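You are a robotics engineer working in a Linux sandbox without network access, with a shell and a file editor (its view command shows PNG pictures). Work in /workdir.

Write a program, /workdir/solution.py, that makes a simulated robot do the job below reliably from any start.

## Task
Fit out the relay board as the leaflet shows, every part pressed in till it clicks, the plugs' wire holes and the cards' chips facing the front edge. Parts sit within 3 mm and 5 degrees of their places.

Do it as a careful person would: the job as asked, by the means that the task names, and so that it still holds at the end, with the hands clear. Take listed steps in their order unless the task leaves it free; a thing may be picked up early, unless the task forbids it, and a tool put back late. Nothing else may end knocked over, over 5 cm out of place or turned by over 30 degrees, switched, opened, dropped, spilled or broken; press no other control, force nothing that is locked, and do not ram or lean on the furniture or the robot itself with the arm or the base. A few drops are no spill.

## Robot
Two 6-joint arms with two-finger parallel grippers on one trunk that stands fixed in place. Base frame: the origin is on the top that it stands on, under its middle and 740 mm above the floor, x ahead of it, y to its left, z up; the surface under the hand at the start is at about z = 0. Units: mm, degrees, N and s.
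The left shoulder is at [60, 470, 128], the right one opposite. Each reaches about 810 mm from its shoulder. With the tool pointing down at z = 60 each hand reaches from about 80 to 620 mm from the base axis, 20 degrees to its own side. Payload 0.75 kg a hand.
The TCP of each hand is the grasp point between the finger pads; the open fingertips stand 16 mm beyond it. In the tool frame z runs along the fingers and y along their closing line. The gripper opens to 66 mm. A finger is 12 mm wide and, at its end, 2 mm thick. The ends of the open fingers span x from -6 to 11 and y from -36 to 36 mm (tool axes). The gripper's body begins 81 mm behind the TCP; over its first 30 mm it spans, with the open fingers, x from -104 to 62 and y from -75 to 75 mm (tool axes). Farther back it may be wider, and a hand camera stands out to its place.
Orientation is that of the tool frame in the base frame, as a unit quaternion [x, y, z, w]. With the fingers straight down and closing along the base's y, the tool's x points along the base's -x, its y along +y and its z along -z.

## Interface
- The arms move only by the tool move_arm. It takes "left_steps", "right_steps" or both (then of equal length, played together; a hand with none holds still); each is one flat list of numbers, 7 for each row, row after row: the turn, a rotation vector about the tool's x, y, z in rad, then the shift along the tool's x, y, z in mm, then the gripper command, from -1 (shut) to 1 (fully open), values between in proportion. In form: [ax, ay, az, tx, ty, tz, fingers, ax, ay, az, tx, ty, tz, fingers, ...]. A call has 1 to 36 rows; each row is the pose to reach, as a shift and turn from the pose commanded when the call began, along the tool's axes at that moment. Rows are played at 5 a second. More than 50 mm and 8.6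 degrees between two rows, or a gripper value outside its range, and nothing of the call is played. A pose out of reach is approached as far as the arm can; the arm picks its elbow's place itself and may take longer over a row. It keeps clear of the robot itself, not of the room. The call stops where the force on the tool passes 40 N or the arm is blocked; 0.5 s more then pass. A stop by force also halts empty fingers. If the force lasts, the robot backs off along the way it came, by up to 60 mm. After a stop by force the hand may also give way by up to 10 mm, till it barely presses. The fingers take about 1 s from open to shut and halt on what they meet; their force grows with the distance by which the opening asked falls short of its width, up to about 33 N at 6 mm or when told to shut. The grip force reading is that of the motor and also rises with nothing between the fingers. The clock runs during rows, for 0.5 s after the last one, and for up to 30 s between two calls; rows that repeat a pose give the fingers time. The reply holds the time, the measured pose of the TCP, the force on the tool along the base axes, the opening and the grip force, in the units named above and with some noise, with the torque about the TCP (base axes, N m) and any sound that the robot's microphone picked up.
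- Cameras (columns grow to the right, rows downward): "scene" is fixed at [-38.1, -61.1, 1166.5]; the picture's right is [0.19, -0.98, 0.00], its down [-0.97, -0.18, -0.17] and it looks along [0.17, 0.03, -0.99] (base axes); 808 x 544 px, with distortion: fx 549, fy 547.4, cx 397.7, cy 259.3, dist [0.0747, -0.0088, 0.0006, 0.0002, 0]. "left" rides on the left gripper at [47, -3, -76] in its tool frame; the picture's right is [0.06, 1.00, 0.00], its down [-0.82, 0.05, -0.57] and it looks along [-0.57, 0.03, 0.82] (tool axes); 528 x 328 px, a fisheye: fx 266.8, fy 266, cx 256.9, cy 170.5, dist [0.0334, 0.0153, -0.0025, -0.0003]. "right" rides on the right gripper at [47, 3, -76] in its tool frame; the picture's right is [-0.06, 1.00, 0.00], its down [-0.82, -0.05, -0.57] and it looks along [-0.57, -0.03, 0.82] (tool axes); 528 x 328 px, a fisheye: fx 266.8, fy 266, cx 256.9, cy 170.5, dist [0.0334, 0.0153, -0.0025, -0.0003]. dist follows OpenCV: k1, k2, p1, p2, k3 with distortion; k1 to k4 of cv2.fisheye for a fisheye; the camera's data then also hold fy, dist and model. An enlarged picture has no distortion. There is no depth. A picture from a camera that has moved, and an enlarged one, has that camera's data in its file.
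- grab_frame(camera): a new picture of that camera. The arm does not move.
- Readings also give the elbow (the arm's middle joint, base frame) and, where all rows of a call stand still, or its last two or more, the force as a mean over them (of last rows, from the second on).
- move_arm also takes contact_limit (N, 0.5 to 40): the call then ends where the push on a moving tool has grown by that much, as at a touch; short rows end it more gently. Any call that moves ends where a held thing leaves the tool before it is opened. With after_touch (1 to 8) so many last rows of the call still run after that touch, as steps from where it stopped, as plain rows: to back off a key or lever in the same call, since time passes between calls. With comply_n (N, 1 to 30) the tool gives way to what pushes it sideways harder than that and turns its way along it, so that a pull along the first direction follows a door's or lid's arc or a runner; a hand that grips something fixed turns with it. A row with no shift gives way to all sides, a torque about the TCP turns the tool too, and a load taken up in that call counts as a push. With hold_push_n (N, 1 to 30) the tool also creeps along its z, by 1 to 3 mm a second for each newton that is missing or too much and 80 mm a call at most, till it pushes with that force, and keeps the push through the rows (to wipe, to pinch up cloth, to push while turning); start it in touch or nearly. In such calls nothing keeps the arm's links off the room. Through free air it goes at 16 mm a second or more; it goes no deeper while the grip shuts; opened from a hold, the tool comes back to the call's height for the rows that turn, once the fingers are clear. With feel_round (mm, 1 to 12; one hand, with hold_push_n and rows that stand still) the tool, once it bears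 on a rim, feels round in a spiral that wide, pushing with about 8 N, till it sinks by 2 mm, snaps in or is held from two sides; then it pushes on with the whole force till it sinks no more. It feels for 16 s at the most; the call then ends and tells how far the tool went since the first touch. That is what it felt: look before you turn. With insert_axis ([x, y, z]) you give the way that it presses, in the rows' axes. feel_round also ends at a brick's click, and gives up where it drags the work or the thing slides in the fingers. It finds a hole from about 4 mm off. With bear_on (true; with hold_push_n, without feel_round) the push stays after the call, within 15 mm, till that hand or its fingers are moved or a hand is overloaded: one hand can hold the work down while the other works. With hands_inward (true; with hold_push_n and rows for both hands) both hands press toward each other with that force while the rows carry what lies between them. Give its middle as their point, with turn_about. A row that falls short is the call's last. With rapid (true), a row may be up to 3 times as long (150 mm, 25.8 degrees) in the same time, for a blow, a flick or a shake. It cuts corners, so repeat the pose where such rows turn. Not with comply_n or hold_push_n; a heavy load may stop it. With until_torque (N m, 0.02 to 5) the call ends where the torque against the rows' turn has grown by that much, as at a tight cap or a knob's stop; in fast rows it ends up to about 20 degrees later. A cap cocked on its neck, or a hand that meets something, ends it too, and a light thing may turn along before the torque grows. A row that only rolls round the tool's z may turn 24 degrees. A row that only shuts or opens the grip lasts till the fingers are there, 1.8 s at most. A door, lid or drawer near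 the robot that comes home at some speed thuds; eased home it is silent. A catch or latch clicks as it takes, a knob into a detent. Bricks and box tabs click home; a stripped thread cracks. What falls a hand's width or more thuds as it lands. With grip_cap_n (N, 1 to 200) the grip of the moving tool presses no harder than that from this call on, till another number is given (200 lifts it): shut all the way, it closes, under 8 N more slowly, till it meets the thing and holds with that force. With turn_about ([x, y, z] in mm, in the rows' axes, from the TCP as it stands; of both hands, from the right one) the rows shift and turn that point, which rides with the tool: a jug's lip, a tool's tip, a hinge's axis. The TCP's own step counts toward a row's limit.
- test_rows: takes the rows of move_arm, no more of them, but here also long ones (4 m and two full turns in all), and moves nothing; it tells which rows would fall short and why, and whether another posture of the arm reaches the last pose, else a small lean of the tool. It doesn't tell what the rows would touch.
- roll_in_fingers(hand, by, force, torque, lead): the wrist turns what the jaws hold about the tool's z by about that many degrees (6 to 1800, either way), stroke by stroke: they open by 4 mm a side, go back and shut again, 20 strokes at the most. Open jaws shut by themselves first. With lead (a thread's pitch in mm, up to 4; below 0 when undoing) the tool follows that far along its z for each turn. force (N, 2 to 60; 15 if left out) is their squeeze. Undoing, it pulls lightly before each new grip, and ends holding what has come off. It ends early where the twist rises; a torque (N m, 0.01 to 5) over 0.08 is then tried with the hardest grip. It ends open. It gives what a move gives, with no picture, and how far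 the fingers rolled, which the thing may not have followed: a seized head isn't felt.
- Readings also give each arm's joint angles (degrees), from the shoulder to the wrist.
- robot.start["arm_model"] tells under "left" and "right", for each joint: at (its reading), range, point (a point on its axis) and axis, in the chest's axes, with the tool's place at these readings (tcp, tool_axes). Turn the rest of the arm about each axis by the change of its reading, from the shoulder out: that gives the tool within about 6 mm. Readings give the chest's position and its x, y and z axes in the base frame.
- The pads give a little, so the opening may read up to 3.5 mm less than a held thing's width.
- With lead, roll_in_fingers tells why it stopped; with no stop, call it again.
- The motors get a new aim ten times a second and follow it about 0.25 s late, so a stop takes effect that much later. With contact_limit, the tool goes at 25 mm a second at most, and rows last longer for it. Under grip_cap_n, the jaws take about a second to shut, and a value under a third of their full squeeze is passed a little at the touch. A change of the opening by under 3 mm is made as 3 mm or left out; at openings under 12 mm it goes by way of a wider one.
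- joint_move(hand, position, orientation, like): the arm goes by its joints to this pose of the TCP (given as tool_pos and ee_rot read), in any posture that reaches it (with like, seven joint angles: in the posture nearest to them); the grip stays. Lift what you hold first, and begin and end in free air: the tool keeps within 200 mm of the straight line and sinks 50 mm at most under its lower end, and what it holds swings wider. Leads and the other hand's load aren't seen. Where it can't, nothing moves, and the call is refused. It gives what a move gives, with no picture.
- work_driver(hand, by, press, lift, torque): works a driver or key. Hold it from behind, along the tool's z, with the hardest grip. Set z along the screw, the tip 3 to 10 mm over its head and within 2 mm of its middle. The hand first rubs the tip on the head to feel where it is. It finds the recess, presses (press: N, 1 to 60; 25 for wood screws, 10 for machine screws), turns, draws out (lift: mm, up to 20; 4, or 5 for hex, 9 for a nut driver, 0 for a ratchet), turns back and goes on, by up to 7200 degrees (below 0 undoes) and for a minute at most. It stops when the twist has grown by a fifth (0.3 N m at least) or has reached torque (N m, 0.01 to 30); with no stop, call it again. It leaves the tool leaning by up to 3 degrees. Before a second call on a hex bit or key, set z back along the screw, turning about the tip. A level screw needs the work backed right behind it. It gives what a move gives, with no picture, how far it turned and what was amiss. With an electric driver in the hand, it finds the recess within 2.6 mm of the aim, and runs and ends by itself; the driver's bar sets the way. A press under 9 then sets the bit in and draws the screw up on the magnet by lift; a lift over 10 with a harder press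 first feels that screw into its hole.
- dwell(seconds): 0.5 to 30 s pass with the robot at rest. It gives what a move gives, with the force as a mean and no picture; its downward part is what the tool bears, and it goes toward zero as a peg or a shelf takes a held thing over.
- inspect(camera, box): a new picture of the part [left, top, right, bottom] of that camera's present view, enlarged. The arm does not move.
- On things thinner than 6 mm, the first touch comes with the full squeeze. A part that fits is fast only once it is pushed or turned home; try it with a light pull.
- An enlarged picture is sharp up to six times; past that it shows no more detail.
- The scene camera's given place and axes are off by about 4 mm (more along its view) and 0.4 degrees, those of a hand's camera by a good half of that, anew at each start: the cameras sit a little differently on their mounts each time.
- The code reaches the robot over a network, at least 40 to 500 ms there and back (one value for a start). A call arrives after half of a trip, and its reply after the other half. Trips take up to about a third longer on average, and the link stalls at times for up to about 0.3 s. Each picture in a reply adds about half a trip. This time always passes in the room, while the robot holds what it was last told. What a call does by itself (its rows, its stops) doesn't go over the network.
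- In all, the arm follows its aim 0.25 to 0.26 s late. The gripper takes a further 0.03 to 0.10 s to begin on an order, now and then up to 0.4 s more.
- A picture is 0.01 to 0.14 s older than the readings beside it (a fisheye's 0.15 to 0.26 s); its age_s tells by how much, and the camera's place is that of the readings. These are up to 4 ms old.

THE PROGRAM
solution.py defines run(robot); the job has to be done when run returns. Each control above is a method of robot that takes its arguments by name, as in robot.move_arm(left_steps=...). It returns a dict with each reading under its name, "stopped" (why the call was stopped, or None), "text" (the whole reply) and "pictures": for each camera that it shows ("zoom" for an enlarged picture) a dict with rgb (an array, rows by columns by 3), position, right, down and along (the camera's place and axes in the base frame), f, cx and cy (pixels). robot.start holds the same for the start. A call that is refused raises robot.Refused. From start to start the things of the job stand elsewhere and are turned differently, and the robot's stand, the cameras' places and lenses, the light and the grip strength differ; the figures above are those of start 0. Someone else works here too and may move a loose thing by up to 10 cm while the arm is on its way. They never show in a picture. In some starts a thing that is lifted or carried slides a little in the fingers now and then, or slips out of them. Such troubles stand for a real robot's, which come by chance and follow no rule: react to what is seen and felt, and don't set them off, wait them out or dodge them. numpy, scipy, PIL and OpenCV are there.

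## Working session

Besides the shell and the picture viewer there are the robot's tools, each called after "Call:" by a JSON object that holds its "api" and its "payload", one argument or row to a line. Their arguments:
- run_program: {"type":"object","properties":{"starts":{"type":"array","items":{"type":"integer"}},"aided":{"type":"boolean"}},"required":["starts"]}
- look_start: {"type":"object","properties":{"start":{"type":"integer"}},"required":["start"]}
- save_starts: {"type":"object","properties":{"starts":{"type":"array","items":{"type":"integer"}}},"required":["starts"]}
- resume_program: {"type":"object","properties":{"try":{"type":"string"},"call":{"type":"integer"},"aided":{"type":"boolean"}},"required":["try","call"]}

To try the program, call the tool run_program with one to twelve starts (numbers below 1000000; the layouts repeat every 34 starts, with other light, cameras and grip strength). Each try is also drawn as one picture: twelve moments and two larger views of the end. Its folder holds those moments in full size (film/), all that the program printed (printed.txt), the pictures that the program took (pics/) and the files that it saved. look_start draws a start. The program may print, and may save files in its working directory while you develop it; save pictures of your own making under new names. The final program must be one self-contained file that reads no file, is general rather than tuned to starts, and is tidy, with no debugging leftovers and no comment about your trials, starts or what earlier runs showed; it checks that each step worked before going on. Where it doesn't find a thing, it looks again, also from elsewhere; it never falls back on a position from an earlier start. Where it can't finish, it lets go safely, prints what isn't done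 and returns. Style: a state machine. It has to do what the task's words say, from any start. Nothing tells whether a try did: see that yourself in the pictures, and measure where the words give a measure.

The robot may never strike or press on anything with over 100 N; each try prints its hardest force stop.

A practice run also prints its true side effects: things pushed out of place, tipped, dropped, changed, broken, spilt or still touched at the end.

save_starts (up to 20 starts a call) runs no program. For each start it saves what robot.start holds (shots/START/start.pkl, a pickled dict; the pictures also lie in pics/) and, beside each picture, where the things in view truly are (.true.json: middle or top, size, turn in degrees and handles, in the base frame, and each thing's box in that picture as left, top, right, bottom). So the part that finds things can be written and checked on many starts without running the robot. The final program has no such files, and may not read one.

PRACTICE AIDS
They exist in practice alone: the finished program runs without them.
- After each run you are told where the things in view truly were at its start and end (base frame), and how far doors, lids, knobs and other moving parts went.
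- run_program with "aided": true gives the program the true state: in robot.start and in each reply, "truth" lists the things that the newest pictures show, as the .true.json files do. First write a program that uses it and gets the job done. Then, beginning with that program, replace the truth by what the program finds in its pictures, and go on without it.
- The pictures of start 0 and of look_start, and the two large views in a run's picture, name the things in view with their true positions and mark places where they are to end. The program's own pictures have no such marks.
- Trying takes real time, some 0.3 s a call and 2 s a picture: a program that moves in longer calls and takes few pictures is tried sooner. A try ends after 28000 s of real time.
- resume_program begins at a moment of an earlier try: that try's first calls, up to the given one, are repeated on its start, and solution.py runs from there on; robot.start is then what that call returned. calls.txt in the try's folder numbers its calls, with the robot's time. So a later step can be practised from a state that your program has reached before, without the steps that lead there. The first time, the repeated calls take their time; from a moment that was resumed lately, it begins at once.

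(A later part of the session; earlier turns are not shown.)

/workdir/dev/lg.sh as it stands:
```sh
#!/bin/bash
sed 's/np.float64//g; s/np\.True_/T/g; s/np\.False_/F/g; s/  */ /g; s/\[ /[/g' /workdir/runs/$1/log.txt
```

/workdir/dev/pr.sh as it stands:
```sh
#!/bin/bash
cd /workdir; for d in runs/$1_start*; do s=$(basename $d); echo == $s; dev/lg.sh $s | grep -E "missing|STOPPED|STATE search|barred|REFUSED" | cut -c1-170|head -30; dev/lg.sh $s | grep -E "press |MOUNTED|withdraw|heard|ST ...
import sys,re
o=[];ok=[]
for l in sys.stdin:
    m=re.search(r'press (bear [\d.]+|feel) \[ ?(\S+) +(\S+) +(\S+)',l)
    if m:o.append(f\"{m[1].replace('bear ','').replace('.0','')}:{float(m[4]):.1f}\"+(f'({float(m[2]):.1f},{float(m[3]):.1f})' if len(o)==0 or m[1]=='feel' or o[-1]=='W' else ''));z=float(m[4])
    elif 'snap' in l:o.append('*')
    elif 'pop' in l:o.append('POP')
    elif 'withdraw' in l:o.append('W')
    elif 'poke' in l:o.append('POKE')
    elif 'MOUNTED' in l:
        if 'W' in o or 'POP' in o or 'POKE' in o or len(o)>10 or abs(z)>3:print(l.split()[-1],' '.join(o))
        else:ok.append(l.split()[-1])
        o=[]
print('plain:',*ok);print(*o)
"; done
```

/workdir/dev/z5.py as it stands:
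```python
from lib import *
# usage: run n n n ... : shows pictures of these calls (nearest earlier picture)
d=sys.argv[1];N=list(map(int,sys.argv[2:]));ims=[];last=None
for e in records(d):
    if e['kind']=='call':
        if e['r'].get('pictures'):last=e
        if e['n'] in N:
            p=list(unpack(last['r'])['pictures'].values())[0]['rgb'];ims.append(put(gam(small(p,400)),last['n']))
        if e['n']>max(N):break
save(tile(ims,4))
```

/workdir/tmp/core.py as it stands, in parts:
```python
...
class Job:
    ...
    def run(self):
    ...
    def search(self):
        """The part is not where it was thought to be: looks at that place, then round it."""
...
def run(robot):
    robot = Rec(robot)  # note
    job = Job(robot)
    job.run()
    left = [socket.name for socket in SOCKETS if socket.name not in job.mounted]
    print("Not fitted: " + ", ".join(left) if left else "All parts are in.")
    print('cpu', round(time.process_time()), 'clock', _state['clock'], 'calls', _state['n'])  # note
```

Call:
{"api": "run_program", "payload": {
  "starts": [172,146,149,150,151,152,153,154]
}}

```text
start 172: the program ran to its end; ended at 4633 s after 3316 calls; force stops 0; side effects: none; picture: runs/021_start172/film.png
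truly, at the start (base frame, mm): blue relay middle [159.0, 200.0, 17.0], turned -121.0 degrees; orange relay middle [307.0, 244.0, 17.0], turned -79.0 degrees; orange relay middle [179.0, 365.0, 17.0], turned -93.0 degrees; blue relay middle [345.0, 496.0, 11.0], turned 164.0 degrees; pink fuse middle [109.0, 143.0, 7.0], turned 39.0 degrees; green fuse middle [69.0, 59.0, 7.0], turned -86.0 degrees; red fuse middle [387.0, 251.0, 7.0], turned 109.0 degrees; yellow fuse middle [133.0, 372.0, 7.0], turned -105.0 degrees; three-way terminal plug middle [318.0, -205.0, 13.0], turned -48.0 degrees; five-way terminal plug middle [284.0, -523.0, 9.0], turned 178.0 degrees; two-way terminal plug middle [187.0, -232.0, 13.0], turned -59.0 degrees; four-way terminal plug middle [99.0, -259.0, 9.0], turned -30.0 degrees; green control card middle [264.0, -216.0, 23.0], turned -73.0 degrees; blue network card middle [321.0, -305.0, 5.0], turned 108.0 degrees; silver converter middle [131.0, -97.0, 10.0], turned -14.0 degrees; heat sink middle [441.0, -2.0, 12.0], turned 96.0 degrees
truly, at the end (base frame, mm): blue relay middle [332.0, 116.0, 43.0], turned 90.0 degrees; orange relay middle [332.0, 61.0, 43.0], turned -90.0 degrees; orange relay middle [332.0, 6.0, 43.0], turned 90.0 degrees; blue relay middle [332.0, -49.0, 43.0], turned -90.0 degrees; pink fuse middle [282.0, 116.0, 39.0], turned 90.0 degrees; green fuse middle [282.0, 61.0, 39.0], turned 90.0 degrees; red fuse middle [282.0, 6.0, 39.0], turned 90.0 degrees; yellow fuse middle [125.0, 394.0, 7.0], turned 157.0 degrees; three-way terminal plug middle [232.0, 116.0, 38.0], turned -90.0 degrees; five-way terminal plug middle [232.0, 61.0, 38.0], turned -90.0 degrees; two-way terminal plug middle [232.0,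 6.0, 38.0], turned -90.0 degrees; four-way terminal plug middle [233.0, -49.0, 38.0], turned -90.0 degrees; green control card middle [363.0, -108.0, 49.0], turned -90.0 degrees; blue network card middle [288.0, -108.0, 49.0], turned -90.0 degrees; silver converter middle [383.0, -25.0, 35.0], turned -90.0 degrees; heat sink middle [383.0, 52.0, 41.0], turned 90.0 degrees
Not fitted: F4
cpu 191 clock 4632.8 calls 3316

start 146: the program ran to its end; ended at 1314 s after 921 calls; force stops 0; side effects: none; picture: runs/021_start146/film.png
truly, at the start (base frame, mm): blue relay middle [154.0, 175.0, 17.0], turned -113.0 degrees; orange relay middle [360.0, 270.0, 17.0], turned -96.0 degrees; orange relay middle [311.0, 317.0, 17.0], turned -77.0 degrees; blue relay middle [221.0, 359.0, 17.0], turned -69.0 degrees; pink fuse middle [490.0, 238.0, 7.0], turned 59.0 degrees; green fuse middle [323.0, 377.0, 7.0], turned -108.0 degrees; red fuse middle [266.0, 433.0, 7.0], turned 124.0 degrees; yellow fuse middle [106.0, 60.0, 7.0], turned -146.0 degrees; three-way terminal plug middle [247.0, -320.0, 13.0], turned -66.0 degrees; five-way terminal plug middle [315.0, -455.0, 9.0], turned 103.0 degrees; two-way terminal plug middle [173.0, -188.0, 8.0], turned -20.0 degrees; four-way terminal plug middle [124.0, -301.0, 13.0], turned -74.0 degrees; green control card middle [303.0, -220.0, 23.0], turned -80.0 degrees; blue network card middle [341.0, -303.0, 23.0], turned -38.0 degrees; silver converter middle [90.0, -124.0, 10.0], turned -125.0 degrees; heat sink middle [232.0, 259.0, 12.0], turned -141.0 degrees
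truly, at the end (base frame, mm): blue relay middle [332.0, 116.0, 43.0], turned 90.0 degrees; orange relay middle [332.0, 61.0, 43.0], turned 90.0 degrees; orange relay middle [332.0, 6.0, 43.0], turned -90.0 degrees; blue relay middle [332.0, -49.0, 43.0], turned 90.0 degrees; pink fuse middle [282.0, 116.0, 39.0], turned 90.0 degrees; green fuse middle [282.0, 61.0, 39.0], turned 90.0 degrees; red fuse middle [282.0, 6.0, 39.0], turned 90.0 degrees; yellow fuse middle [282.0, -49.0, 39.0], turned 90.0 degrees; three-way terminal plug middle [232.0, 116.0, 38.0], turned -90.0 degrees; two-way terminal plug middle [232.0, 6.0, 38.0], turned -90.0 degrees; four-way terminal plug middle [232.0, -49.0, 38.0], turned -90.0 degrees; green control card middle [363.0, -108.0, 49.0], turned -90.0 degrees; blue network card middle [288.0, -108.0, 49.0], turned -90.0 degrees; silver converter middle [383.0, -25.0, 35.0], turned 90.0 degrees; heat sink middle [383.0, 52.0, 41.0], turned 90.0 degrees; heat sink middle [383.0, 112.0, 41.0], turned 90.0 degrees
All parts are in.
cpu 48 clock 1313.5 calls 921

start 149: the program ran to its end; ended at 2023 s after 1242 calls; force stops 0; side effects: none; picture: runs/021_start149/film.png
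truly, at the start (base frame, mm): blue relay middle [242.0, 356.0, 17.0], turned -80.0 degrees; orange relay middle [220.0, 415.0, 17.0], turned -113.0 degrees; orange relay middle [282.0, 425.0, 17.0], turned -70.0 degrees; blue relay middle [289.0, 489.0, 11.0], turned 49.0 degrees; pink fuse middle [206.0, 486.0, 7.0], turned -72.0 degrees; green fuse middle [484.0, 475.0, 7.0], turned 113.0 degrees; red fuse middle [367.0, 352.0, 7.0], turned 95.0 degrees; yellow fuse middle [138.0, -11.0, 7.0], turned -51.0 degrees; three-way terminal plug middle [248.0, -157.0, 13.0], turned -82.0 degrees; five-way terminal plug middle [153.0, -316.0, 9.0], turned -113.0 degrees; two-way terminal plug middle [295.0, -161.0, 8.0], turned 96.0 degrees; four-way terminal plug middle [145.0, -196.0, 13.0], turned -98.0 degrees; green control card middle [338.0, -136.0, 23.0], turned -106.0 degrees; blue network card middle [348.0, -201.0, 23.0], turned -90.0 degrees; silver converter middle [148.0, 156.0, 10.0], turned 18.0 degrees; heat sink middle [187.0, 283.0, 12.0], turned -57.0 degrees
truly, at the end (base frame, mm): blue relay middle [332.0, 216.0, 43.0], turned 90.0 degrees; orange relay middle [332.0, 106.0, 43.0], turned 90.0 degrees; orange relay middle [332.0, 161.0, 43.0], turned -90.0 degrees; blue relay middle [332.0, 51.0, 43.0], turned 90.0 degrees; pink fuse middle [282.0, 216.0, 39.0], turned 90.0 degrees; green fuse middle [282.0, 161.0, 39.0], turned 90.0 degrees; red fuse middle [282.0, 106.0, 39.0], turned 90.0 degrees; yellow fuse middle [282.0, 51.0, 39.0], turned 90.0 degrees; three-way terminal plug middle [232.0, 216.0, 38.0], turned -90.0 degrees; five-way terminal plug middle [232.0, 161.0, 38.0], turned -90.0 degrees; two-way terminal plug middle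 [232.0, 106.0, 38.0], turned -90.0 degrees; four-way terminal plug middle [232.0, 51.0, 38.0], turned -90.0 degrees; green control card middle [363.0, -8.0, 49.0], turned -90.0 degrees; blue network card middle [288.0, -8.0, 49.0], turned -90.0 degrees; silver converter middle [383.0, 75.0, 35.0], turned -90.0 degrees; heat sink middle [383.0, 212.0, 41.0], turned 90.0 degrees
All parts are in.
cpu 73 clock 2023.1 calls 1242

start 150: the program ran to its end; ended at 1483 s after 1065 calls; force stops 0; side effects: none; picture: runs/021_start150/film.png
truly, at the start (base frame, mm): blue relay middle [393.0, 215.0, 17.0], turned -80.0 degrees; orange relay middle [160.0, 155.0, 17.0], turned -98.0 degrees; orange relay middle [232.0, 249.0, 17.0], turned -71.0 degrees; blue relay middle [259.0, 301.0, 11.0], turned -84.0 degrees; pink fuse middle [47.0, 355.0, 7.0], turned -86.0 degrees; green fuse middle [245.0, 204.0, 7.0], turned 88.0 degrees; red fuse middle [382.0, 262.0, 7.0], turned -120.0 degrees; yellow fuse middle [168.0, 92.0, 7.0], turned -118.0 degrees; three-way terminal plug middle [328.0, -282.0, 9.0], turned 23.0 degrees; five-way terminal plug middle [145.0, -332.0, 9.0], turned -123.0 degrees; two-way terminal plug middle [224.0, -261.0, 13.0], turned -69.0 degrees; four-way terminal plug middle [151.0, -231.0, 13.0], turned -124.0 degrees; green control card middle [410.0, -244.0, 5.0], turned 100.0 degrees; blue network card middle [321.0, -361.0, 23.0], turned -68.0 degrees; silver converter middle [120.0, -44.0, 10.0], turned 167.0 degrees; heat sink middle [284.0, 433.0, 12.0], turned -20.0 degrees
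truly, at the end (base frame, mm): blue relay middle [332.0, 116.0, 43.0], turned -90.0 degrees; orange relay middle [332.0, 61.0, 43.0], turned 90.0 degrees; orange relay middle [332.0, 6.0, 43.0], turned -90.0 degrees; blue relay middle [332.0, -49.0, 43.0], turned -90.0 degrees; pink fuse middle [282.0, 116.0, 39.0], turned 90.0 degrees; green fuse middle [282.0, 61.0, 39.0], turned 90.0 degrees; red fuse middle [282.0, 6.0, 39.0], turned 90.0 degrees; yellow fuse middle [282.0, -49.0, 39.0], turned 90.0 degrees; three-way terminal plug middle [232.0, 116.0, 38.0], turned -90.0 degrees; five-way terminal plug middle [232.0, 61.0, 38.0], turned -90.0 degrees; two-way terminal plug middle [232.0, 6.0, 38.0], turned -90.0 degrees; four-way terminal plug middle [232.0, -49.0, 38.0], turned -90.0 degrees; green control card middle [363.0, -108.0, 49.0], turned -90.0 degrees; blue network card middle [288.0, -108.0, 49.0], turned -90.0 degrees; silver converter middle [383.0, -25.0, 35.0], turned 90.0 degrees; heat sink middle [383.0, 52.0, 41.0], turned 90.0 degrees
All parts are in.
cpu 60 clock 1483.2 calls 1065

start 151: the program ran to its end; ended at 1505 s after 1076 calls; force stops 0; side effects: none; picture: runs/021_start151/film.png
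truly, at the start (base frame, mm): blue relay middle [249.0, 113.0, 11.0], turned 14.0 degrees; orange relay middle [233.0, 165.0, 17.0], turned -98.0 degrees; orange relay middle [265.0, 227.0, 11.0], turned -177.0 degrees; blue relay middle [319.0, 409.0, 11.0], turned -153.0 degrees; pink fuse middle [291.0, 168.0, 7.0], turned -68.0 degrees; green fuse middle [181.0, 216.0, 7.0], turned -70.0 degrees; red fuse middle [118.0, 118.0, 7.0], turned -169.0 degrees; yellow fuse middle [347.0, 183.0, 7.0], turned -90.0 degrees; three-way terminal plug middle [143.0, -261.0, 13.0], turned -103.0 degrees; five-way terminal plug middle [177.0, -572.0, 9.0], turned -102.0 degrees; two-way terminal plug middle [233.0, -346.0, 13.0], turned -120.0 degrees; four-way terminal plug middle [89.0, -311.0, 13.0], turned -94.0 degrees; green control card middle [285.0, -366.0, 23.0], turned -72.0 degrees; blue network card middle [353.0, -386.0, 23.0], turned -93.0 degrees; silver converter middle [415.0, -385.0, 10.0], turned 50.0 degrees; heat sink middle [356.0, 232.0, 12.0], turned -128.0 degrees
truly, at the end (base frame, mm): blue relay middle [332.0, 16.0, 43.0], turned 90.0 degrees; orange relay middle [332.0, -39.0, 43.0], turned -90.0 degrees; orange relay middle [332.0, -94.0, 43.0], turned -90.0 degrees; blue relay middle [332.0, -149.0, 43.0], turned 90.0 degrees; pink fuse middle [282.0, 16.0, 39.0], turned 90.0 degrees; green fuse middle [282.0, -39.0, 39.0], turned -90.0 degrees; red fuse middle [282.0, -94.0, 39.0], turned 90.0 degrees; yellow fuse middle [282.0, -149.0, 39.0], turned -90.0 degrees; three-way terminal plug middle [232.0, 16.0, 38.0], turned -90.0 degrees; five-way terminal plug middle [232.0, -39.0, 38.0], turned -90.0 degrees; two-way terminal plug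 middle [232.0, -94.0, 38.0], turned -90.0 degrees; four-way terminal plug middle [232.0, -149.0, 38.0], turned -90.0 degrees; green control card middle [363.0, -208.0, 49.0], turned -90.0 degrees; blue network card middle [288.0, -208.0, 49.0], turned -90.0 degrees; silver converter middle [383.0, -125.0, 35.0], turned -90.0 degrees; heat sink middle [383.0, 12.0, 41.0], turned 90.0 degrees
All parts are in.
cpu 62 clock 1505.4 calls 1076

start 152: the program ran to its end; ended at 1793 s after 1094 calls; force stops 0; side effects: none; picture: runs/021_start152/film.png
truly, at the start (base frame, mm): blue relay middle [299.0, 217.0, 11.0], turned 92.0 degrees; orange relay middle [285.0, 277.0, 11.0], turned 53.0 degrees; orange relay middle [269.0, 346.0, 17.0], turned -79.0 degrees; blue relay middle [260.0, 483.0, 11.0], turned 167.0 degrees; pink fuse middle [189.0, 219.0, 7.0], turned -79.0 degrees; green fuse middle [106.0, 87.0, 7.0], turned -172.0 degrees; red fuse middle [456.0, 384.0, 7.0], turned -107.0 degrees; yellow fuse middle [364.0, 289.0, 7.0], turned 166.0 degrees; three-way terminal plug middle [259.0, -207.0, 9.0], turned 82.0 degrees; five-way terminal plug middle [255.0, -469.0, 9.0], turned -108.0 degrees; two-way terminal plug middle [206.0, -210.0, 13.0], turned -54.0 degrees; four-way terminal plug middle [115.0, -256.0, 13.0], turned -125.0 degrees; green control card middle [319.0, -202.0, 5.0], turned 109.0 degrees; blue network card middle [404.0, -347.0, 23.0], turned -93.0 degrees; silver converter middle [346.0, -266.0, 10.0], turned 175.0 degrees; heat sink middle [148.0, -33.0, 12.0], turned 24.0 degrees
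truly, at the end (base frame, mm): blue relay middle [332.0, 116.0, 43.0], turned 90.0 degrees; orange relay middle [332.0, 6.0, 43.0], turned 90.0 degrees; orange relay middle [332.0, 61.0, 43.0], turned -90.0 degrees; blue relay middle [332.0, -49.0, 43.0], turned -90.0 degrees; pink fuse middle [282.0, 116.0, 39.0], turned 90.0 degrees; green fuse middle [282.0, 61.0, 39.0], turned 90.0 degrees; red fuse middle [282.0, 6.0, 39.0], turned 90.0 degrees; yellow fuse middle [282.0, -49.0, 39.0], turned -90.0 degrees; three-way terminal plug middle [232.0, 116.0, 38.0], turned -90.0 degrees; five-way terminal plug middle [232.0, 61.0, 40.0], turned -90.0 degrees; four-way terminal plug middle [232.0, -49.0, 38.0], turned -90.0 degrees; green control card middle [363.0, -108.0, 49.0], turned -90.0 degrees; blue network card middle [288.0, -108.0, 49.0], turned -90.0 degrees; silver converter middle [383.0, -25.0, 35.0], turned -90.0 degrees; heat sink middle [383.0, 112.0, 41.0], turned 90.0 degrees; heat sink middle [383.0, 52.0, 41.0], turned 90.0 degrees
All parts are in.
cpu 58 clock 1793.0 calls 1094

start 153: the program ran to its end; ended at 1857 s after 1400 calls; force stops 1, the hardest at 44 N; side effects: none; picture: runs/021_start153/film.png
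truly, at the start (base frame, mm): blue relay middle [239.0, 344.0, 17.0], turned -101.0 degrees; orange relay middle [370.0, 359.0, 17.0], turned -64.0 degrees; orange relay middle [166.0, 328.0, 11.0], turned 118.0 degrees; blue relay middle [408.0, 439.0, 17.0], turned -88.0 degrees; pink fuse middle [315.0, 292.0, 7.0], turned 143.0 degrees; green fuse middle [102.0, 240.0, 7.0], turned 40.0 degrees; red fuse middle [173.0, 258.0, 7.0], turned -5.0 degrees; yellow fuse middle [169.0, 202.0, 7.0], turned -167.0 degrees; three-way terminal plug middle [147.0, -82.0, 13.0], turned -49.0 degrees; five-way terminal plug middle [204.0, -403.0, 9.0], turned -97.0 degrees; two-way terminal plug middle [92.0, 25.0, 13.0], turned -67.0 degrees; four-way terminal plug middle [253.0, -223.0, 13.0], turned -137.0 degrees; green control card middle [274.0, -137.0, 5.0], turned -112.0 degrees; blue network card middle [319.0, -241.0, 23.0], turned -68.0 degrees; silver converter middle [110.0, -225.0, 10.0], turned -135.0 degrees; heat sink middle [159.0, 119.0, 12.0], turned 120.0 degrees
truly, at the end (base frame, mm): blue relay middle [332.0, 216.0, 43.0], turned 90.0 degrees; orange relay middle [332.0, 161.0, 43.0], turned -90.0 degrees; orange relay middle [332.0, 106.0, 43.0], turned 90.0 degrees; blue relay middle [332.0, 51.0, 43.0], turned -90.0 degrees; pink fuse middle [282.0, 216.0, 39.0], turned 90.0 degrees; green fuse middle [282.0, 161.0, 39.0], turned 90.0 degrees; red fuse middle [282.0, 106.0, 39.0], turned 90.0 degrees; yellow fuse middle [282.0, 51.0, 39.0], turned 90.0 degrees; three-way terminal plug middle [232.0, 216.0, 38.0], turned -90.0 degrees; five-way terminal plug middle [232.0, 162.0, 41.0], turned -90.0 degrees; two-way terminal plug middle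 [232.0, 106.0, 38.0], turned -90.0 degrees; four-way terminal plug middle [232.0, 51.0, 38.0], turned -90.0 degrees; green control card middle [363.0, -8.0, 49.0], turned -90.0 degrees; blue network card middle [288.0, -8.0, 49.0], turned -90.0 degrees; silver converter middle [383.0, 75.0, 35.0], turned 90.0 degrees; heat sink middle [383.0, 212.0, 41.0], turned 90.0 degrees
Not fitted: X2
cpu 75 clock 1856.5 calls 1400

start 154: the program ran to its end; ended at 1878 s after 1220 calls; force stops 0; side effects: none; picture: runs/021_start154/film.png
truly, at the start (base frame, mm): blue relay middle [237.0, 315.0, 17.0], turned -82.0 degrees; orange relay middle [278.0, 369.0, 11.0], turned 30.0 degrees; orange relay middle [368.0, 339.0, 17.0], turned -99.0 degrees; blue relay middle [197.0, 529.0, 11.0], turned -159.0 degrees; pink fuse middle [385.0, 534.0, 7.0], turned -95.0 degrees; green fuse middle [34.0, 321.0, 7.0], turned 34.0 degrees; red fuse middle [449.0, 540.0, 7.0], turned -23.0 degrees; yellow fuse middle [134.0, 232.0, 7.0], turned -49.0 degrees; three-way terminal plug middle [116.0, -13.0, 9.0], turned -124.0 degrees; five-way terminal plug middle [135.0, -280.0, 9.0], turned -113.0 degrees; two-way terminal plug middle [293.0, -163.0, 8.0], turned 112.0 degrees; four-way terminal plug middle [312.0, -214.0, 13.0], turned -138.0 degrees; green control card middle [292.0, -98.0, 5.0], turned -150.0 degrees; blue network card middle [406.0, -110.0, 23.0], turned -86.0 degrees; silver converter middle [111.0, 132.0, 10.0], turned 57.0 degrees; heat sink middle [221.0, 588.0, 12.0], turned -152.0 degrees
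truly, at the end (base frame, mm): blue relay middle [332.0, 216.0, 43.0], turned -90.0 degrees; orange relay middle [332.0, 106.0, 43.0], turned 90.0 degrees; orange relay middle [332.0, 161.0, 43.0], turned 90.0 degrees; blue relay middle [332.0, 51.0, 43.0], turned 90.0 degrees; pink fuse middle [282.0, 216.0, 39.0], turned 90.0 degrees; green fuse middle [282.0, 161.0, 39.0], turned 90.0 degrees; red fuse middle [282.0, 106.0, 39.0], turned 90.0 degrees; yellow fuse middle [282.0, 51.0, 39.0], turned 90.0 degrees; three-way terminal plug middle [232.0, 216.0, 38.0], turned -90.0 degrees; five-way terminal plug middle [232.0, 161.0, 38.0], turned -90.0 degrees; two-way terminal plug middle [232.0, 106.0, 38.0], turned -89.0 degrees; four-way terminal plug middle [232.0, 51.0, 38.0], turned -90.0 degrees; green control card middle [363.0, -8.0, 49.0], turned -90.0 degrees; blue network card middle [288.0, -8.0, 49.0], turned -90.0 degrees; silver converter middle [383.0, 75.0, 35.0], turned -90.0 degrees; heat sink middle [383.0, 152.0, 41.0], turned 90.0 degrees
All parts are in.
cpu 65 clock 1878.1 calls 1220
```

```bash
cd /workdir; dev/pr.sh 021 | cut -c1-200; grep -h -E "grazed|twin" runs/021*/log.txt | awk '{print $3,$4}' | sort -k2 -n | head -12 | tr '\n' ';'
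```

```text
== 021_start146
[211 253] missing []
plain: Q1 Q2 DC-DC K2 K3 K1 K4 CONTROL NETWORK F1 F2 F3 F4 X1 X2 X3 X4

== 021_start149
[259 371] missing []
[395 587] STOPPED <run_path>.Stopped: the fingers did not meet the part
[398 593] STATE search
[1017 1621] barred right [95.13 -4.1 151.09 -37.13 60.05 -34.68] [160.46 -317.08 8.85] [220. -260. 0.]
K4 5:5.8(-0.2,-1.4) W 5:6.0(-0.1,-1.3) feel:1.6(-0.7,-1.0) 7:1.7 11:1.5 * 15:0.6 16:0.6 5:0.6
plain: Q1 Q2 DC-DC K2 K3 K1 CONTROL NETWORK F1 F2 F3 F4 X1 X2 X3 X4

== 021_start150
[245 315] missing []
[635 866] barred left [-93.64 -8.4 149.6 -3.04 61.01 -7.91] [42.41 354.53 6.55] [153.27 240.88 6.55]
[641 866] barred left [-92.89 -2.12 145.93 -3.4 65.4 -6.97] [42.41 354.53 6.55] [71.8 226.14 6.55]
[647 866] barred left [-92.47 2.26 143.39 -3.59 68.57 -6.44] [42.41 354.53 6.55] [152.8 236.38 6.55]
plain: Q1 Q2 DC-DC K2 K3 K1 K4 CONTROL NETWORK F1 F2 F3 F4 X1 X2 X3 X4

== 021_start151
[240 301] missing []
[866 1206] STOPPED <run_path>.Stopped: no clear way
[941 1307] barred right [-40.97 -24.92 157.72 -2.52 45.19 -28.61] [171.37 -571.91 8.85] [302.15 -427.69 8.85]
[947 1307] barred right [-36.21 -18.54 153.4 -6.77 50.52 -21. ] [171.37 -571.91 8.85] [325.8 -448.92 8.85]
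plain: Q1 Q2 DC-DC K2 K3 K1 K4 CONTROL NETWORK F1 F2 F3 F4 X1 X2 X3 X4

== 021_start152
[234 345] missing []
X3 5:8.4(-1.2,1.4) W 5:5.8(0.0,0.9) * feel:-0.0(0.3,0.8) 16:-0.1 5:-0.1
plain: Q1 Q2 DC-DC K2 K3 K1 K4 CONTROL NETWORK F1 F2 F3 F4 X1 X2 X4

== 021_start153
[227 261] missing []
[966 1316] STOPPED <run_path>.Stopped: out of reach
[968 1319] STATE search
[1078 1439] missing ['five-way plug']
[1161 1529] missing ['five-way plug']
[1244 1635] missing ['five-way plug']
[1330 1734] missing ['five-way plug']
X3 5:7.6(-1.1,2.0) feel:6.3(-1.2,1.2) feel:3.1(-1.1,2.8) 7:2.9 11:2.9 15:2.9 19:2.7 23:2.5 27:-1.2 27:-1.2 31:-2.3 31:-2.7 5:-5.6 POKE 5:6.2 * W POP 5:6.6 * feel:-0.2(-0.2,-0.1) 16:-0.6 5:-0.4
plain: Q1 Q2 DC-DC K2 K3 K1 K4 CONTROL NETWORK F1 F2 F3 F4 X1 X4

== 021_start154
[261 360] missing []
[401 578] STOPPED <run_path>.Stopped: the fingers did not meet the part
[404 584] STATE search
X3 5:5.8(-0.5,-0.3) W 5:5.8(-0.2,-0.2) feel:3.4(-0.4,0.2) 7:3.4 * 11:-0.4 16:-0.6 5:-0.5
plain: Q1 Q2 DC-DC K2 K3 K1 K4 CONTROL NETWORK F1 F2 F3 F4 X1 X2 X4

== 021_start172
[250 362] missing []
[804 1259] barred left [-35.01 2.32 143.81 -8.18 70.08 -12.63] [136.63 367.75 6.55] [240. 280. 0.]
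[810 1259] barred left [-38.49 -7.98 149.63 -6.52 62.43 -17.13] [136.63 367.75 6.55] [226.94 257.49 6.55]
[816 1259] barred left [-36.28 -1.95 146.2 -7.61 66.89 -14.25] [136.63 367.75 6.55] [187.1 256.76 6.55]
[822 1259] barred left [-39.09 -9.41 150.42 -6.73 62.99 162.32] [136.63 367.75 6.55] [167.96 234.34 6.55]
[829 1273] barred left [-79.68 0.68 146.26 19.94 68.48 14.15] [136.63 367.75 6.55] [253.36 308.48 6.55]
[835 1273] barred left [-78.04 -3.33 148.28 19.77 67.24 -163.92] [136.63 367.75 6.55] [251.62 330.33 6.55]
[842 1278] barred left [-40.97 3.37 142.32 -4.43 71.14 -9.11] [136.63 367.75 6.55] [180. 260. 0.]
[848 1278] barred left [-28.18 3.44 144.5 -12.32 70.54 -14.86] [136.63 367.75 6.55] [180. 260. 0.]
[855 1283] barred left [-46.93 4.03 141.38 -0.68 71.82 -5.5 ] [136.63 367.75 6.55] [240. 300. 0.]
[865 1299] STOPPED <run_path>.Stopped: the fingers did not meet the part
[868 1304] STATE search
[969 1422] STOPPED <run_path>.Stopped: the arm fell short
[1067 1546] STOPPED <run_path>.Stopped: the arm fell short
[1150 1651] STOPPED <run_path>.Stopped: the arm fell short
[1233 1765] STOPPED <run_path>.Stopped: the arm fell short
[1330 1889] STOPPED <run_path>.Stopped: the arm fell short
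[1429 2015] STOPPED <run_path>.Stopped: the arm fell short
[1516 2134] STOPPED <run_path>.Stopped: the arm fell short
[1618 2265] STOPPED <run_path>.Stopped: the arm fell short
[1703 2373] STOPPED <run_path>.Stopped: the arm fell short
[1788 2480] STOPPED <run_path>.Stopped: the arm fell short
[1871 2587] STOPPED <run_path>.Stopped: the arm fell short
[1960 2707] STOPPED <run_path>.Stopped: the arm fell short
[2061 2838] missing []
[2085 2867] STOPPED <run_path>.Stopped: the arm fell short
[2188 3010] STOPPED <run_path>.Stopped: the arm fell short
[2272 3119] STOPPED <run_path>.Stopped: the arm fell short
[2355 3224] STOPPED <run_path>.Stopped: the arm fell short
[2442 3340] STOPPED <run_path>.Stopped: the arm fell short
X1 5:8.8(3.0,0.2) W 5:4.9(-0.7,0.9) 7:4.8 11:4.6 * 15:-0.9 16:-1.0 5:-0.5
X3 5:6.0(-0.9,0.6) W 5:4.4(-0.9,-0.1) 7:3.9 * 11:-0.3 16:-0.6 5:-0.2
plain: Q1 Q2 DC-DC K2 K3 K1 K4 CONTROL NETWORK F1 F2 F3 X2 X4

twin 0;twin 0;twin 0;twin 49;twin 50;twin 51;twin 55;twin 55;twin 58;twin 62;twin 72;twin 80;
```

```bash
cd /workdir; dev/lg.sh 021_start172 | awk '/^\[85[5-9] /,/^\[9[0-9][0-9] .*STOPPED/' | grep -v " test " | cut -c1-220 | head -40; echo; dev/lg.sh 021_start172 | awk '/^\[79[0-9] /,/^\[86[0-9] /' | grep " test " | cut -c1-180 | awk 'NR%6==1'; echo; dev/lg.sh 021_start153 | awk '/PLAN X2/,/^\[9[89][0-9] /' | cut -c1-260 | tail -42
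```

```text
[855 1283] barred left [-46.93 4.03 141.38 -0.68 71.82 -5.5 ] [136.63 367.75 6.55] [240. 300. 0.]
[858 1286] PLAN F4 next_move yellow fuse left False 12.0 [136.63 367.75 6.55] [220. 280. 0.] tilt [36, 54] 16.1
[858 1286] STATE approach
[861 1290] pre [(F, 613, (0.98), (1.0)), (T, 601, (0.91), (1.0)), (T, 601, (0.91), (1.0))] [0.93 1.31 0. ]
[861 1290] STATE grasp
[864 1297] at grasp [-0.2 -0.08 0.36] 3.8
[865 1299] width 0.0 16.1 17.3
[865 1299] STOPPED <run_path>.Stopped: the fingers did not meet the part
[865 1299] STATE recover
[868 1304] STATE search
[875 1313] read [132.03 384.36 11. ] 0.58 [('yellow fuse', 492, (0.62), (0.97)), ('yellow fuse', 488, (0.71), (0.98))]
[883 1318] read [130.04 390.51 6.55] 0.84 [('yellow fuse', 560, (0.89), (0.98)), ('yellow fuse', 559, (0.88), (0.98))]
[890 1330] read [129.61 391.63 6.55] 0.76 [('yellow fuse', 548, (0.78), (0.95)), ('yellow fuse', 548, (0.78), (0.95))]
[899 1338] read [129.61 391.63 6.55] 0.57 [('yellow fuse', 554, (1.0), (1.0)), ('yellow fuse', 554, (1.0), (1.0))]
[899 1338] found yellow fuse [129.61 391.63 6.55] [0.41 0.91 0. ] 156.07916331072022
[899 1338] STATE choose
[903 1344] read [129.61 391.63 6.55] 0.61 [('yellow fuse', 538, (0.8), (0.96)), ('yellow fuse', 532, (0.88), (0.98))]
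[911 1349] read [129.98 390.62 6.55] 0.90 [('yellow fuse', 561, (0.9), (0.98)), ('yellow fuse', 561, (0.9), (0.98))]
[918 1361] read [129.51 391.61 6.55] 0.75 [('yellow fuse', 544, (0.8), (0.94)), ('yellow fuse', 544, (0.8), (0.94))]
[927 1368] read [129.51 391.61 6.55] 0.61 [('yellow fuse', 555, (1.0), (1.0)), ('yellow fuse', 555, (1.0), (1.0))]
[927 1368] found yellow fuse [129.51 391.61 6.55] [0.41 0.91 0. ] 156.01550405940858
[927 1368] STATE choose
[931 1375] read [129.51 391.61 6.55] 0.61 [('yellow fuse', 539, (0.81), (0.96)), ('yellow fuse', 533, (0.89), (0.97))]
[939 1380] read [129.99 390.6 6.55] 0.81 [('yellow fuse', 559, (0.9), (0.98)), ('yellow fuse', 557, (0.89), (0.98))]
[946 1391] read [129.74 391.54 6.55] 0.74 [('yellow fuse', 548, (0.78), (0.95)), ('yellow fuse', 548, (0.78), (0.95))]
[955 1399] read [129.74 391.54 6.55] 0.59 [('yellow fuse', 553, (1.0), (1.0)), ('yellow fuse', 553, (1.0), (1.0))]
[955 1399] found yellow fuse [129.74 391.54 6.55] [0.41 0.91 0. ] 156.03608216492324
[955 1399] STATE choose
[958 1405] read [129.74 391.54 6.55] 0.58 [('yellow fuse', 539, (0.79), (0.97)), ('yellow fuse', 535, (0.88), (0.98))]
[963 1415] read [129.6 390.62 6.55] 0.82 [('yellow fuse', 551, (0.8), (0.95)), ('yellow fuse', 551, (0.8), (0.95))]
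[969 1422] TEXT left hand out of reach, approached as far as the arm can: row 22 (row 22: the arm would meet the robot's body; short by 3.0 mm and 0.0 degrees)
[969 1422] STOPPED <run_path>.Stopped: the arm fell short

[799 1259] test 10 uld fall short: row 12, 13, 14 (row 12: the arm would meet the robot's body; short by 23.0 mm and 0.0 degrees; no clear posture reaches the last pose from here)
[805 1259] test 10 uld fall short: row 12, 13, 14 (row 12: the arm would meet the robot's body; short by 38.0 mm and 0.0 degrees; no clear posture reaches the last pose from here)
[811 1259] test 10 uld fall short: row 12, 13, 14 (row 12: the arm would meet the robot's body; short by 31.0 mm and 0.0 degrees; no clear posture reaches the last pose from here)
[817 1259] test 29 fall short: row 30, 31, 32, 33 (row 30: the arm would meet the robot's body; short by 3.0 mm and 0.0 degrees; no clear posture reaches the last pose from here)
[824 1273] test 16 ould fall short: row 18, 19, 20 (row 18: the arm would meet the robot's body; short by 7.0 mm and 0.0 degrees; no clear posture reaches the last pose from here)
[830 1273] test 12 uld fall short: row 14, 15, 16 (row 14: the arm would meet the robot's body; short by 14.0 mm and 0.0 degrees; no clear posture reaches the last pose from here)
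[837 1278] test 10 d would fall short: row 13, 14 (row 13: the arm would meet the robot's body; short by 29.0 mm and 0.0 degrees; no clear posture reaches the last pose from here)
[843 1278] test 10 uld fall short: row 12, 13, 14 (row 12: the arm would meet the robot's body; short by 40.0 mm and 0.0 degrees; no clear posture reaches the last pose from here)
[850 1283] test 9 by 17.0 mm and 0.0 degrees; no clear posture reaches the last pose from here; it does with the tool turned by [-1.0, -26.0, -14.0] degrees about the base axes)

[921 1225] hold five-way plug 0.99 [0.13 -0.68 0.88] [0.32 0.03 -0.19]
[921 1225] twin 158 0.95 0.93
[921 1225] STATE set_down
[925 1231] hold five-way plug 0.98 [0.09 -0.01 -0.14] [0.43 -0.34 0.21]
[927 1236] set [0.75 0.32 -0.19 0.23 -0.11 0.11] 3.5
[930 1240] STATE choose
[933 1241] PLAN X2 next_move five-way plug right True 5.3 [300. -420. 12.5] [231.79 162.66 25.5 ] tilt [24, 24] 17.7
[933 1241] STATE approach
[936 1247] pre [(T, 702, (0.89), (0.95)), (T, 602, (0.76), (0.87)), (F, 538, (0.89), (0.81))] [1.23 2.04 0. ]
[936 1247] STATE grasp
[939 1253] at grasp [-1.94 0.6 -0.71] 2.9
[940 1254] width 16.7 17.7 32.7
[943 1257] hold five-way plug 0.98 [0.63 -0.56 1.4 ] [-0.18 2.4 -0.13]
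[943 1257] twin 178 0.95 0.79
[943 1257] STATE insert
[947 1263] hold five-way plug 0.91 [0.09 0.03 -0.18] [-0.19 1.86 -0.05]
[948 1265] hover [-0.63 2.19 22.27 0.45 -0.02 -0.16]
[948 1265] STATE enter
[950 1268] press bear 5.0 [-1.14 2.02 7.62 -0.95 0.33 0.03] [-6.9, -18.8, 1.2] 16.7
[951 1279] TEXT the right tool went since the first touch: [0.1, -0.2, -1.2] | stopped in row 10 (right hand): it sank and bears again, or is held from two sides; the commanded pose is now the measured one
[951 1279] press feel [-1.19 1.18 6.26 -1.61 0.49 0. ] [-2.9, -10.7, -1.2] 16.7
[952 1297] TEXT the right tool went since the first touch: [-0.2, -0.4, -3.4] | stopped in row 10 (right hand): it sank and bears again, or is held from two sides; the commanded pose is now the measured one
[952 1297] press feel [-1.08 2.79 3.14 1.32 -0.21 0.5 ] [0.2, 2.7, 0.2] 16.7
[952 1297] STATE press
[953 1298] press bear 7 [-0.84 2.76 2.93 -0.13 0.02 0.01] [-4.9, -16.3, 12.5] 16.7
[954 1300] press bear 11 [-0.7 2.81 2.86 -0.05 -0.03 -0.15] [2.9, 5.0, 20.7] 16.7
[955 1301] press bear 15 [-0.67 2.76 2.89 0.03 -0.11 -0.15] [3.3, 9.7, 25.9] 16.7
[956 1303] press bear 19 [-0.62 2.72 2.69 -0.04 -0.19 -0.17] [4.4, 12.1, 29.9] 16.7
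[957 1304] press bear 23 [-0.55 2.63 2.52 -0.04 -0.35 -0.18] [-4.4, -11.8, 27.1] 16.7
[958 1305] press bear 27 [-0.71 2.5 -1.22 -0.13 -0.31 0.01] [3.4, 9.7, 33.3] 16.7
[959 1307] press bear 27 [-0.87 2.46 -1.22 -0.2 -0.39 -0.01] [-5.1, -14.2, 20.9] 16.7
[960 1308] press bear 31 [-0.55 2.38 -2.26 -0.37 -0.37 -0.1 ] [2.8, 9.2, 34.3] 16.7
[961 1310] press bear 31 [-0.56 2.38 -2.66 -0.37 -0.37 -0.09] [-0.3, 2.8, 34.3] 16.7
[962 1310] TEXT stopped in row 2 (right hand): the force on the tool passed its limit at 44 N (the readings are from after the stop); the commanded pose is now the measured one
[962 1310] STATE release
[963 1312] press bear 5.0 [-0.92 2.18 -5.62 0.02 -0.15 0.08] [-0.5, -0.7, 12.3] 16.7
[966 1316] STATE poke
[966 1316] STOPPED <run_path>.Stopped: out of reach
[966 1316] STATE recover
[968 1319] STATE search
[977 1331] read [209.58 103.39 11. ] 0.00 []
[981 1335] read [209.58 103.39 11. ] 0.00 []
```

```bash
cd /workdir; dev/lg.sh 021_start153 | awk '/PLAN X3/,/MOUNTED X3/' | cut -c1-240 | tail -60; echo;  dev/lg.sh 021_start152 | awk '/PLAN X2/,/MOUNTED X2/' | cut -c1-240 | tail -22; dev/lg.sh 021_start151 | grep -B8 -A8 "no clear way" | cut -c1-200
```

```text
[1333 1736] PLAN X3 next_move two-way plug left True 0.7 [93.61 25.15 12.5 ] [232.33 107.66 25.5 ] tilt [8, 8] 14.94
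[1333 1736] STATE approach
[1336 1740] pre [(T, 322, (0.79), (0.95)), (T, 320, (0.72), (0.95)), (F, 267, (0.75), (0.84))] [-0.72 1.49 0. ]
[1336 1740] STATE grasp
[1339 1746] at grasp [0.33 0.79 0.22] 3.6
[1340 1748] width 14.0 14.94 33.0
[1342 1750] hold two-way plug 0.98 [0.49 0.19 -0.27] [-0.09 0.8 -0.31]
[1342 1750] twin 80 0.96 0.74
[1342 1750] STATE insert
[1345 1753] hold two-way plug 1.00 [0.01 -0.03 -0.07] [0.03 -0.26 0.13]
[1346 1756] hover [1.28 0.78 22.75 -0.14 -0.19 0.18]
[1346 1756] STATE enter
[1348 1758] press bear 5.0 [-0.37 -1.24 6.21 0.18 0.17 -0.22] [-1.1, 3.5, 15.0] 14.0
[1349 1776] TEXT the left tool went since the first touch: [0.4, 1.8, -5.8] | heard: snap
[1349 1776] STATE withdraw
[1350 1778] TEXT heard: pop
[1351 1778] STATE insert
[1354 1780] hold two-way plug 1.00 [-0.02 -0.02 0.01] [0.14 -0.23 -0.36]
[1355 1782] hover [-0.95 -0.4 23.54 -0.28 -0.18 -0.35]
[1355 1782] STATE enter
[1357 1786] press bear 5.0 [-0.02 -0.96 6.61 0.09 0.17 0.04] [-1.7, 3.7, 8.3] 14.0
[1358 1801] TEXT the left tool went since the first touch: [0.2, 0.5, -7.0] | heard: snap | stopped in row 10 (left hand): it sank and bears again, or is held from two sides; the commanded pose is now the measured one
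[1358 1801] press feel [-0.17 -0.13 -0.22 0.44 0.62 -0.11] [0.7, -0.8, 0.0] 14.0
[1358 1801] STATE press
[1359 1802] press bear 16.0 [-0.21 -0.25 -0.55 0.2 0.29 -0.1 ] [-0.6, 1.9, 23.2] 14.0
[1359 1802] STATE release
[1360 1803] press bear 5.0 [-0.09 -0.17 -0.36 0.19 0.06 -0.1 ] [1.9, -2.9, 2.4] 14.0
[1363 1807] STATE confirm
[1363 1807] MOUNTED X3

[1001 1608] STATE approach
[1005 1614] pre [(T, 769, (0.95), (0.97)), (T, 769, (0.96), (0.97)), (F, 608, (0.96), (0.84))] [-0.46 0.41 0. ]
[1005 1614] STATE grasp
[1008 1621] at grasp [-0.51 -0.15 0.73] 3.8
[1009 1622] width 37.0 37.800000000000004 26.1
[1012 1625] hold five-way plug 1.00 [-0.38 -0.06 1.85] [0.21 1.76 0.36]
[1012 1625] twin 185 0.98 0.86
[1012 1625] STATE insert
[1017 1636] hold five-way plug 0.99 [0.1 0.02 -0.26] [0.03 -0.12 -0. ]
[1018 1640] hover [-0.26 0.68 22.86 -0.09 -0.07 0.05]
[1018 1640] STATE enter
[1020 1643] press bear 5.0 [1.48 1.35 5.39 0.14 -0.19 -0.1 ] [0.8, -0.5, 10.4] 37.0
[1020 1643] STATE press
[1021 1645] press bear 7 [1.48 1.43 5.44 0.27 0.04 -0.21] [-2.2, -6.8, 13.9] 37.0
[1022 1646] press bear 11 [1.58 1.26 5.41 0.16 0.05 -0.21] [-1.1, -3.2, 16.8] 37.0
[1023 1648] TEXT heard: snap
[1023 1648] press bear 15 [1.64 0.29 -0.44 -0.29 0.5 0.08] [-2.3, -9.4, 14.2] 37.0
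[1024 1649] press bear 16.0 [1.69 0.21 -0.51 -0.07 0.38 0.08] [2.3, 7.3, 17.7] 37.0
[1024 1649] STATE release
[1025 1651] press bear 5.0 [1.34 0.45 0.98 -0.18 0.5 -0.02] [-3.3, -13.6, -11.2] 37.0
[1028 1656] STATE confirm
[1028 1656] MOUNTED X2
[855 1190] PLAN F4 next_move yellow fuse left True 6.1 [360. 160. 13.3] [280.9 -151.34 25.5 ] tilt [24, 24] 13.1
[855 1190] STATE approach
[859 1196] pre [(T, 259, (1.0), (0.97)), (T, 259, (1.0), (0.97)), (T, 259, (1.0), (0.97))] [-0.01 1.08 0. ]
[859 1196] STATE grasp
[862 1202] at grasp [-1.94 1.37 -1.53] 2.4
[863 1203] width 11.8 13.1 26.3
[866 1206] hold yellow fuse 1.00 [0.95 -0. 0.71] [0.03 1.51 -0.25]
[866 1206] STATE insert
[866 1206] STOPPED <run_path>.Stopped: no clear way
[866 1206] STATE recover
[870 1210] hold yellow fuse 1.00 [-0. 0. -0.01] [-0.04 -0.03 0.01]
[871 1210] STATE set_down
[875 1212] hold yellow fuse 1.00 [0. 0. 0.] [-0.04 0.01 0. ]
[877 1217] set [1.28 0.83 0.6 -0.12 0.05 0.31] 3.5
[880 1221] STATE choose
[882 1221] PLAN F4 next_move yellow fuse left True 6.1 [400. 220. 13.3] [280.9 -151.34 25.5 ] tilt [24, 24] 13.1
[882 1221] STATE approach
```

```bash
cd /workdir/dev; python z5.py 021_start172 861 875 883 890 899 903; cat > q24.py <<'E'
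import re,glob,math,numpy as np,collections,subprocess
R=[];F=collections.defaultdict(list)
for d in sorted(glob.glob('/workdir/runs/0*')):
    n=int(d.split('/')[-1][:3])
    if n<16:continue
    t=subprocess.run(['/workdir/dev/lg.sh',d.split('/')[-1]],capture_output=True,text=True).stdout
    cur=None
    for l in t.split('\n'):
        m=re.search(r'PLAN (\S+) next_move (.*) (left|right) True (\S+) \[.*\] \[(\S+) (\S+) .*tilt \[(\d+), (\d+)\] (\S+)',l)
        if m:
            cur=dict(d=d[-12:],s=m[1],k=m[2],reach=math.hypot(float(m[5])-60,float(m[6])-(470 if m[3]=='left' else -470)),tilt=int(m[8]),feel=0,W=0,span=float(m[9]),cost=float(m[4]),snap=False,hov=None)
        if not cur:continue
        if 'press feel' in l:cur['feel']+=1
        if 'STATE withdraw' in l:cur['W']+=1
        m=re.search(r'hover \[(\S+) (\S+)',l)
        if m and cur['hov'] is None:cur['hov']=math.hypot(float(m[1]),float(m[2]))
        if 'snap' in l:cur['snap']=True;cur['f']=0 if 'first touch' in l else None
        m=re.search(r'press bear (\S+)',l)
        if m and cur['snap'] and cur.get('f') is None:cur['f']=float(m[1])
        if 'MOUNTED' in l:R.append(cur);F[cur['k'].split()[-1]].append(cur['f']);cur=None
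for a,b in((0,350),(350,450),(450,520),(520,580),(580,700)):
    x=[r for r in R if a<=r['reach']<b];print(a,b,len(x),'feel %.2f W %.2f hov %.2f'%(np.mean([r['feel']>0 or r['W']>0 for r in x]),np.mean([r['W']>0 for r in x]),np.mean([r['hov'] for r in x])),collections.Counter(r['tilt'] for r in x))
for k in F:
    x=[r for r in R if r['k'].split()[-1]==k];print(k,sorted(collections.Counter(F[k]).items()),'feel %.2f W %.2f'%(np.mean([r['feel']>0 or r['W']>0 for r in x]),np.mean([r['W']>0 for r in x])))
E
python q24.py
```

```text
0 350 18 feel 0.17 W 0.00 hov 1.50 Counter({0: 13, 24: 3, 16: 1, 8: 1})
350 450 110 feel 0.21 W 0.05 hov 1.21 Counter({0: 105, 8: 4, 24: 1})
450 520 150 feel 0.29 W 0.07 hov 1.25 Counter({0: 148, 16: 1, 8: 1})
520 580 89 feel 0.33 W 0.01 hov 1.28 Counter({0: 65, 8: 23, 16: 1})
580 700 54 feel 0.52 W 0.04 hov 1.80 Counter({16: 24, 24: 22, 8: 8})
sink [(0, 1), (11.0, 20), (15.0, 28), (19.0, 1)] feel 0.26 W 0.04
relay [(0, 5), (5.0, 2), (7.0, 1), (11.0, 14), (15.0, 69), (19.0, 9)] feel 0.17 W 0.03
card [(0, 4), (5.0, 7), (7.0, 36), (11.0, 3)] feel 0.08 W 0.00
fuse [(0, 19), (7.0, 37), (11.0, 41), (15.0, 1)] feel 0.21 W 0.00
plug [(0, 50), (7.0, 3), (11.0, 32), (15.0, 12), (19.0, 2)] feel 0.66 W 0.10
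converter [(11.0, 1), (15.0, 12), (19.0, 10), (23.0, 1)] feel 0.29 W 0.12
```

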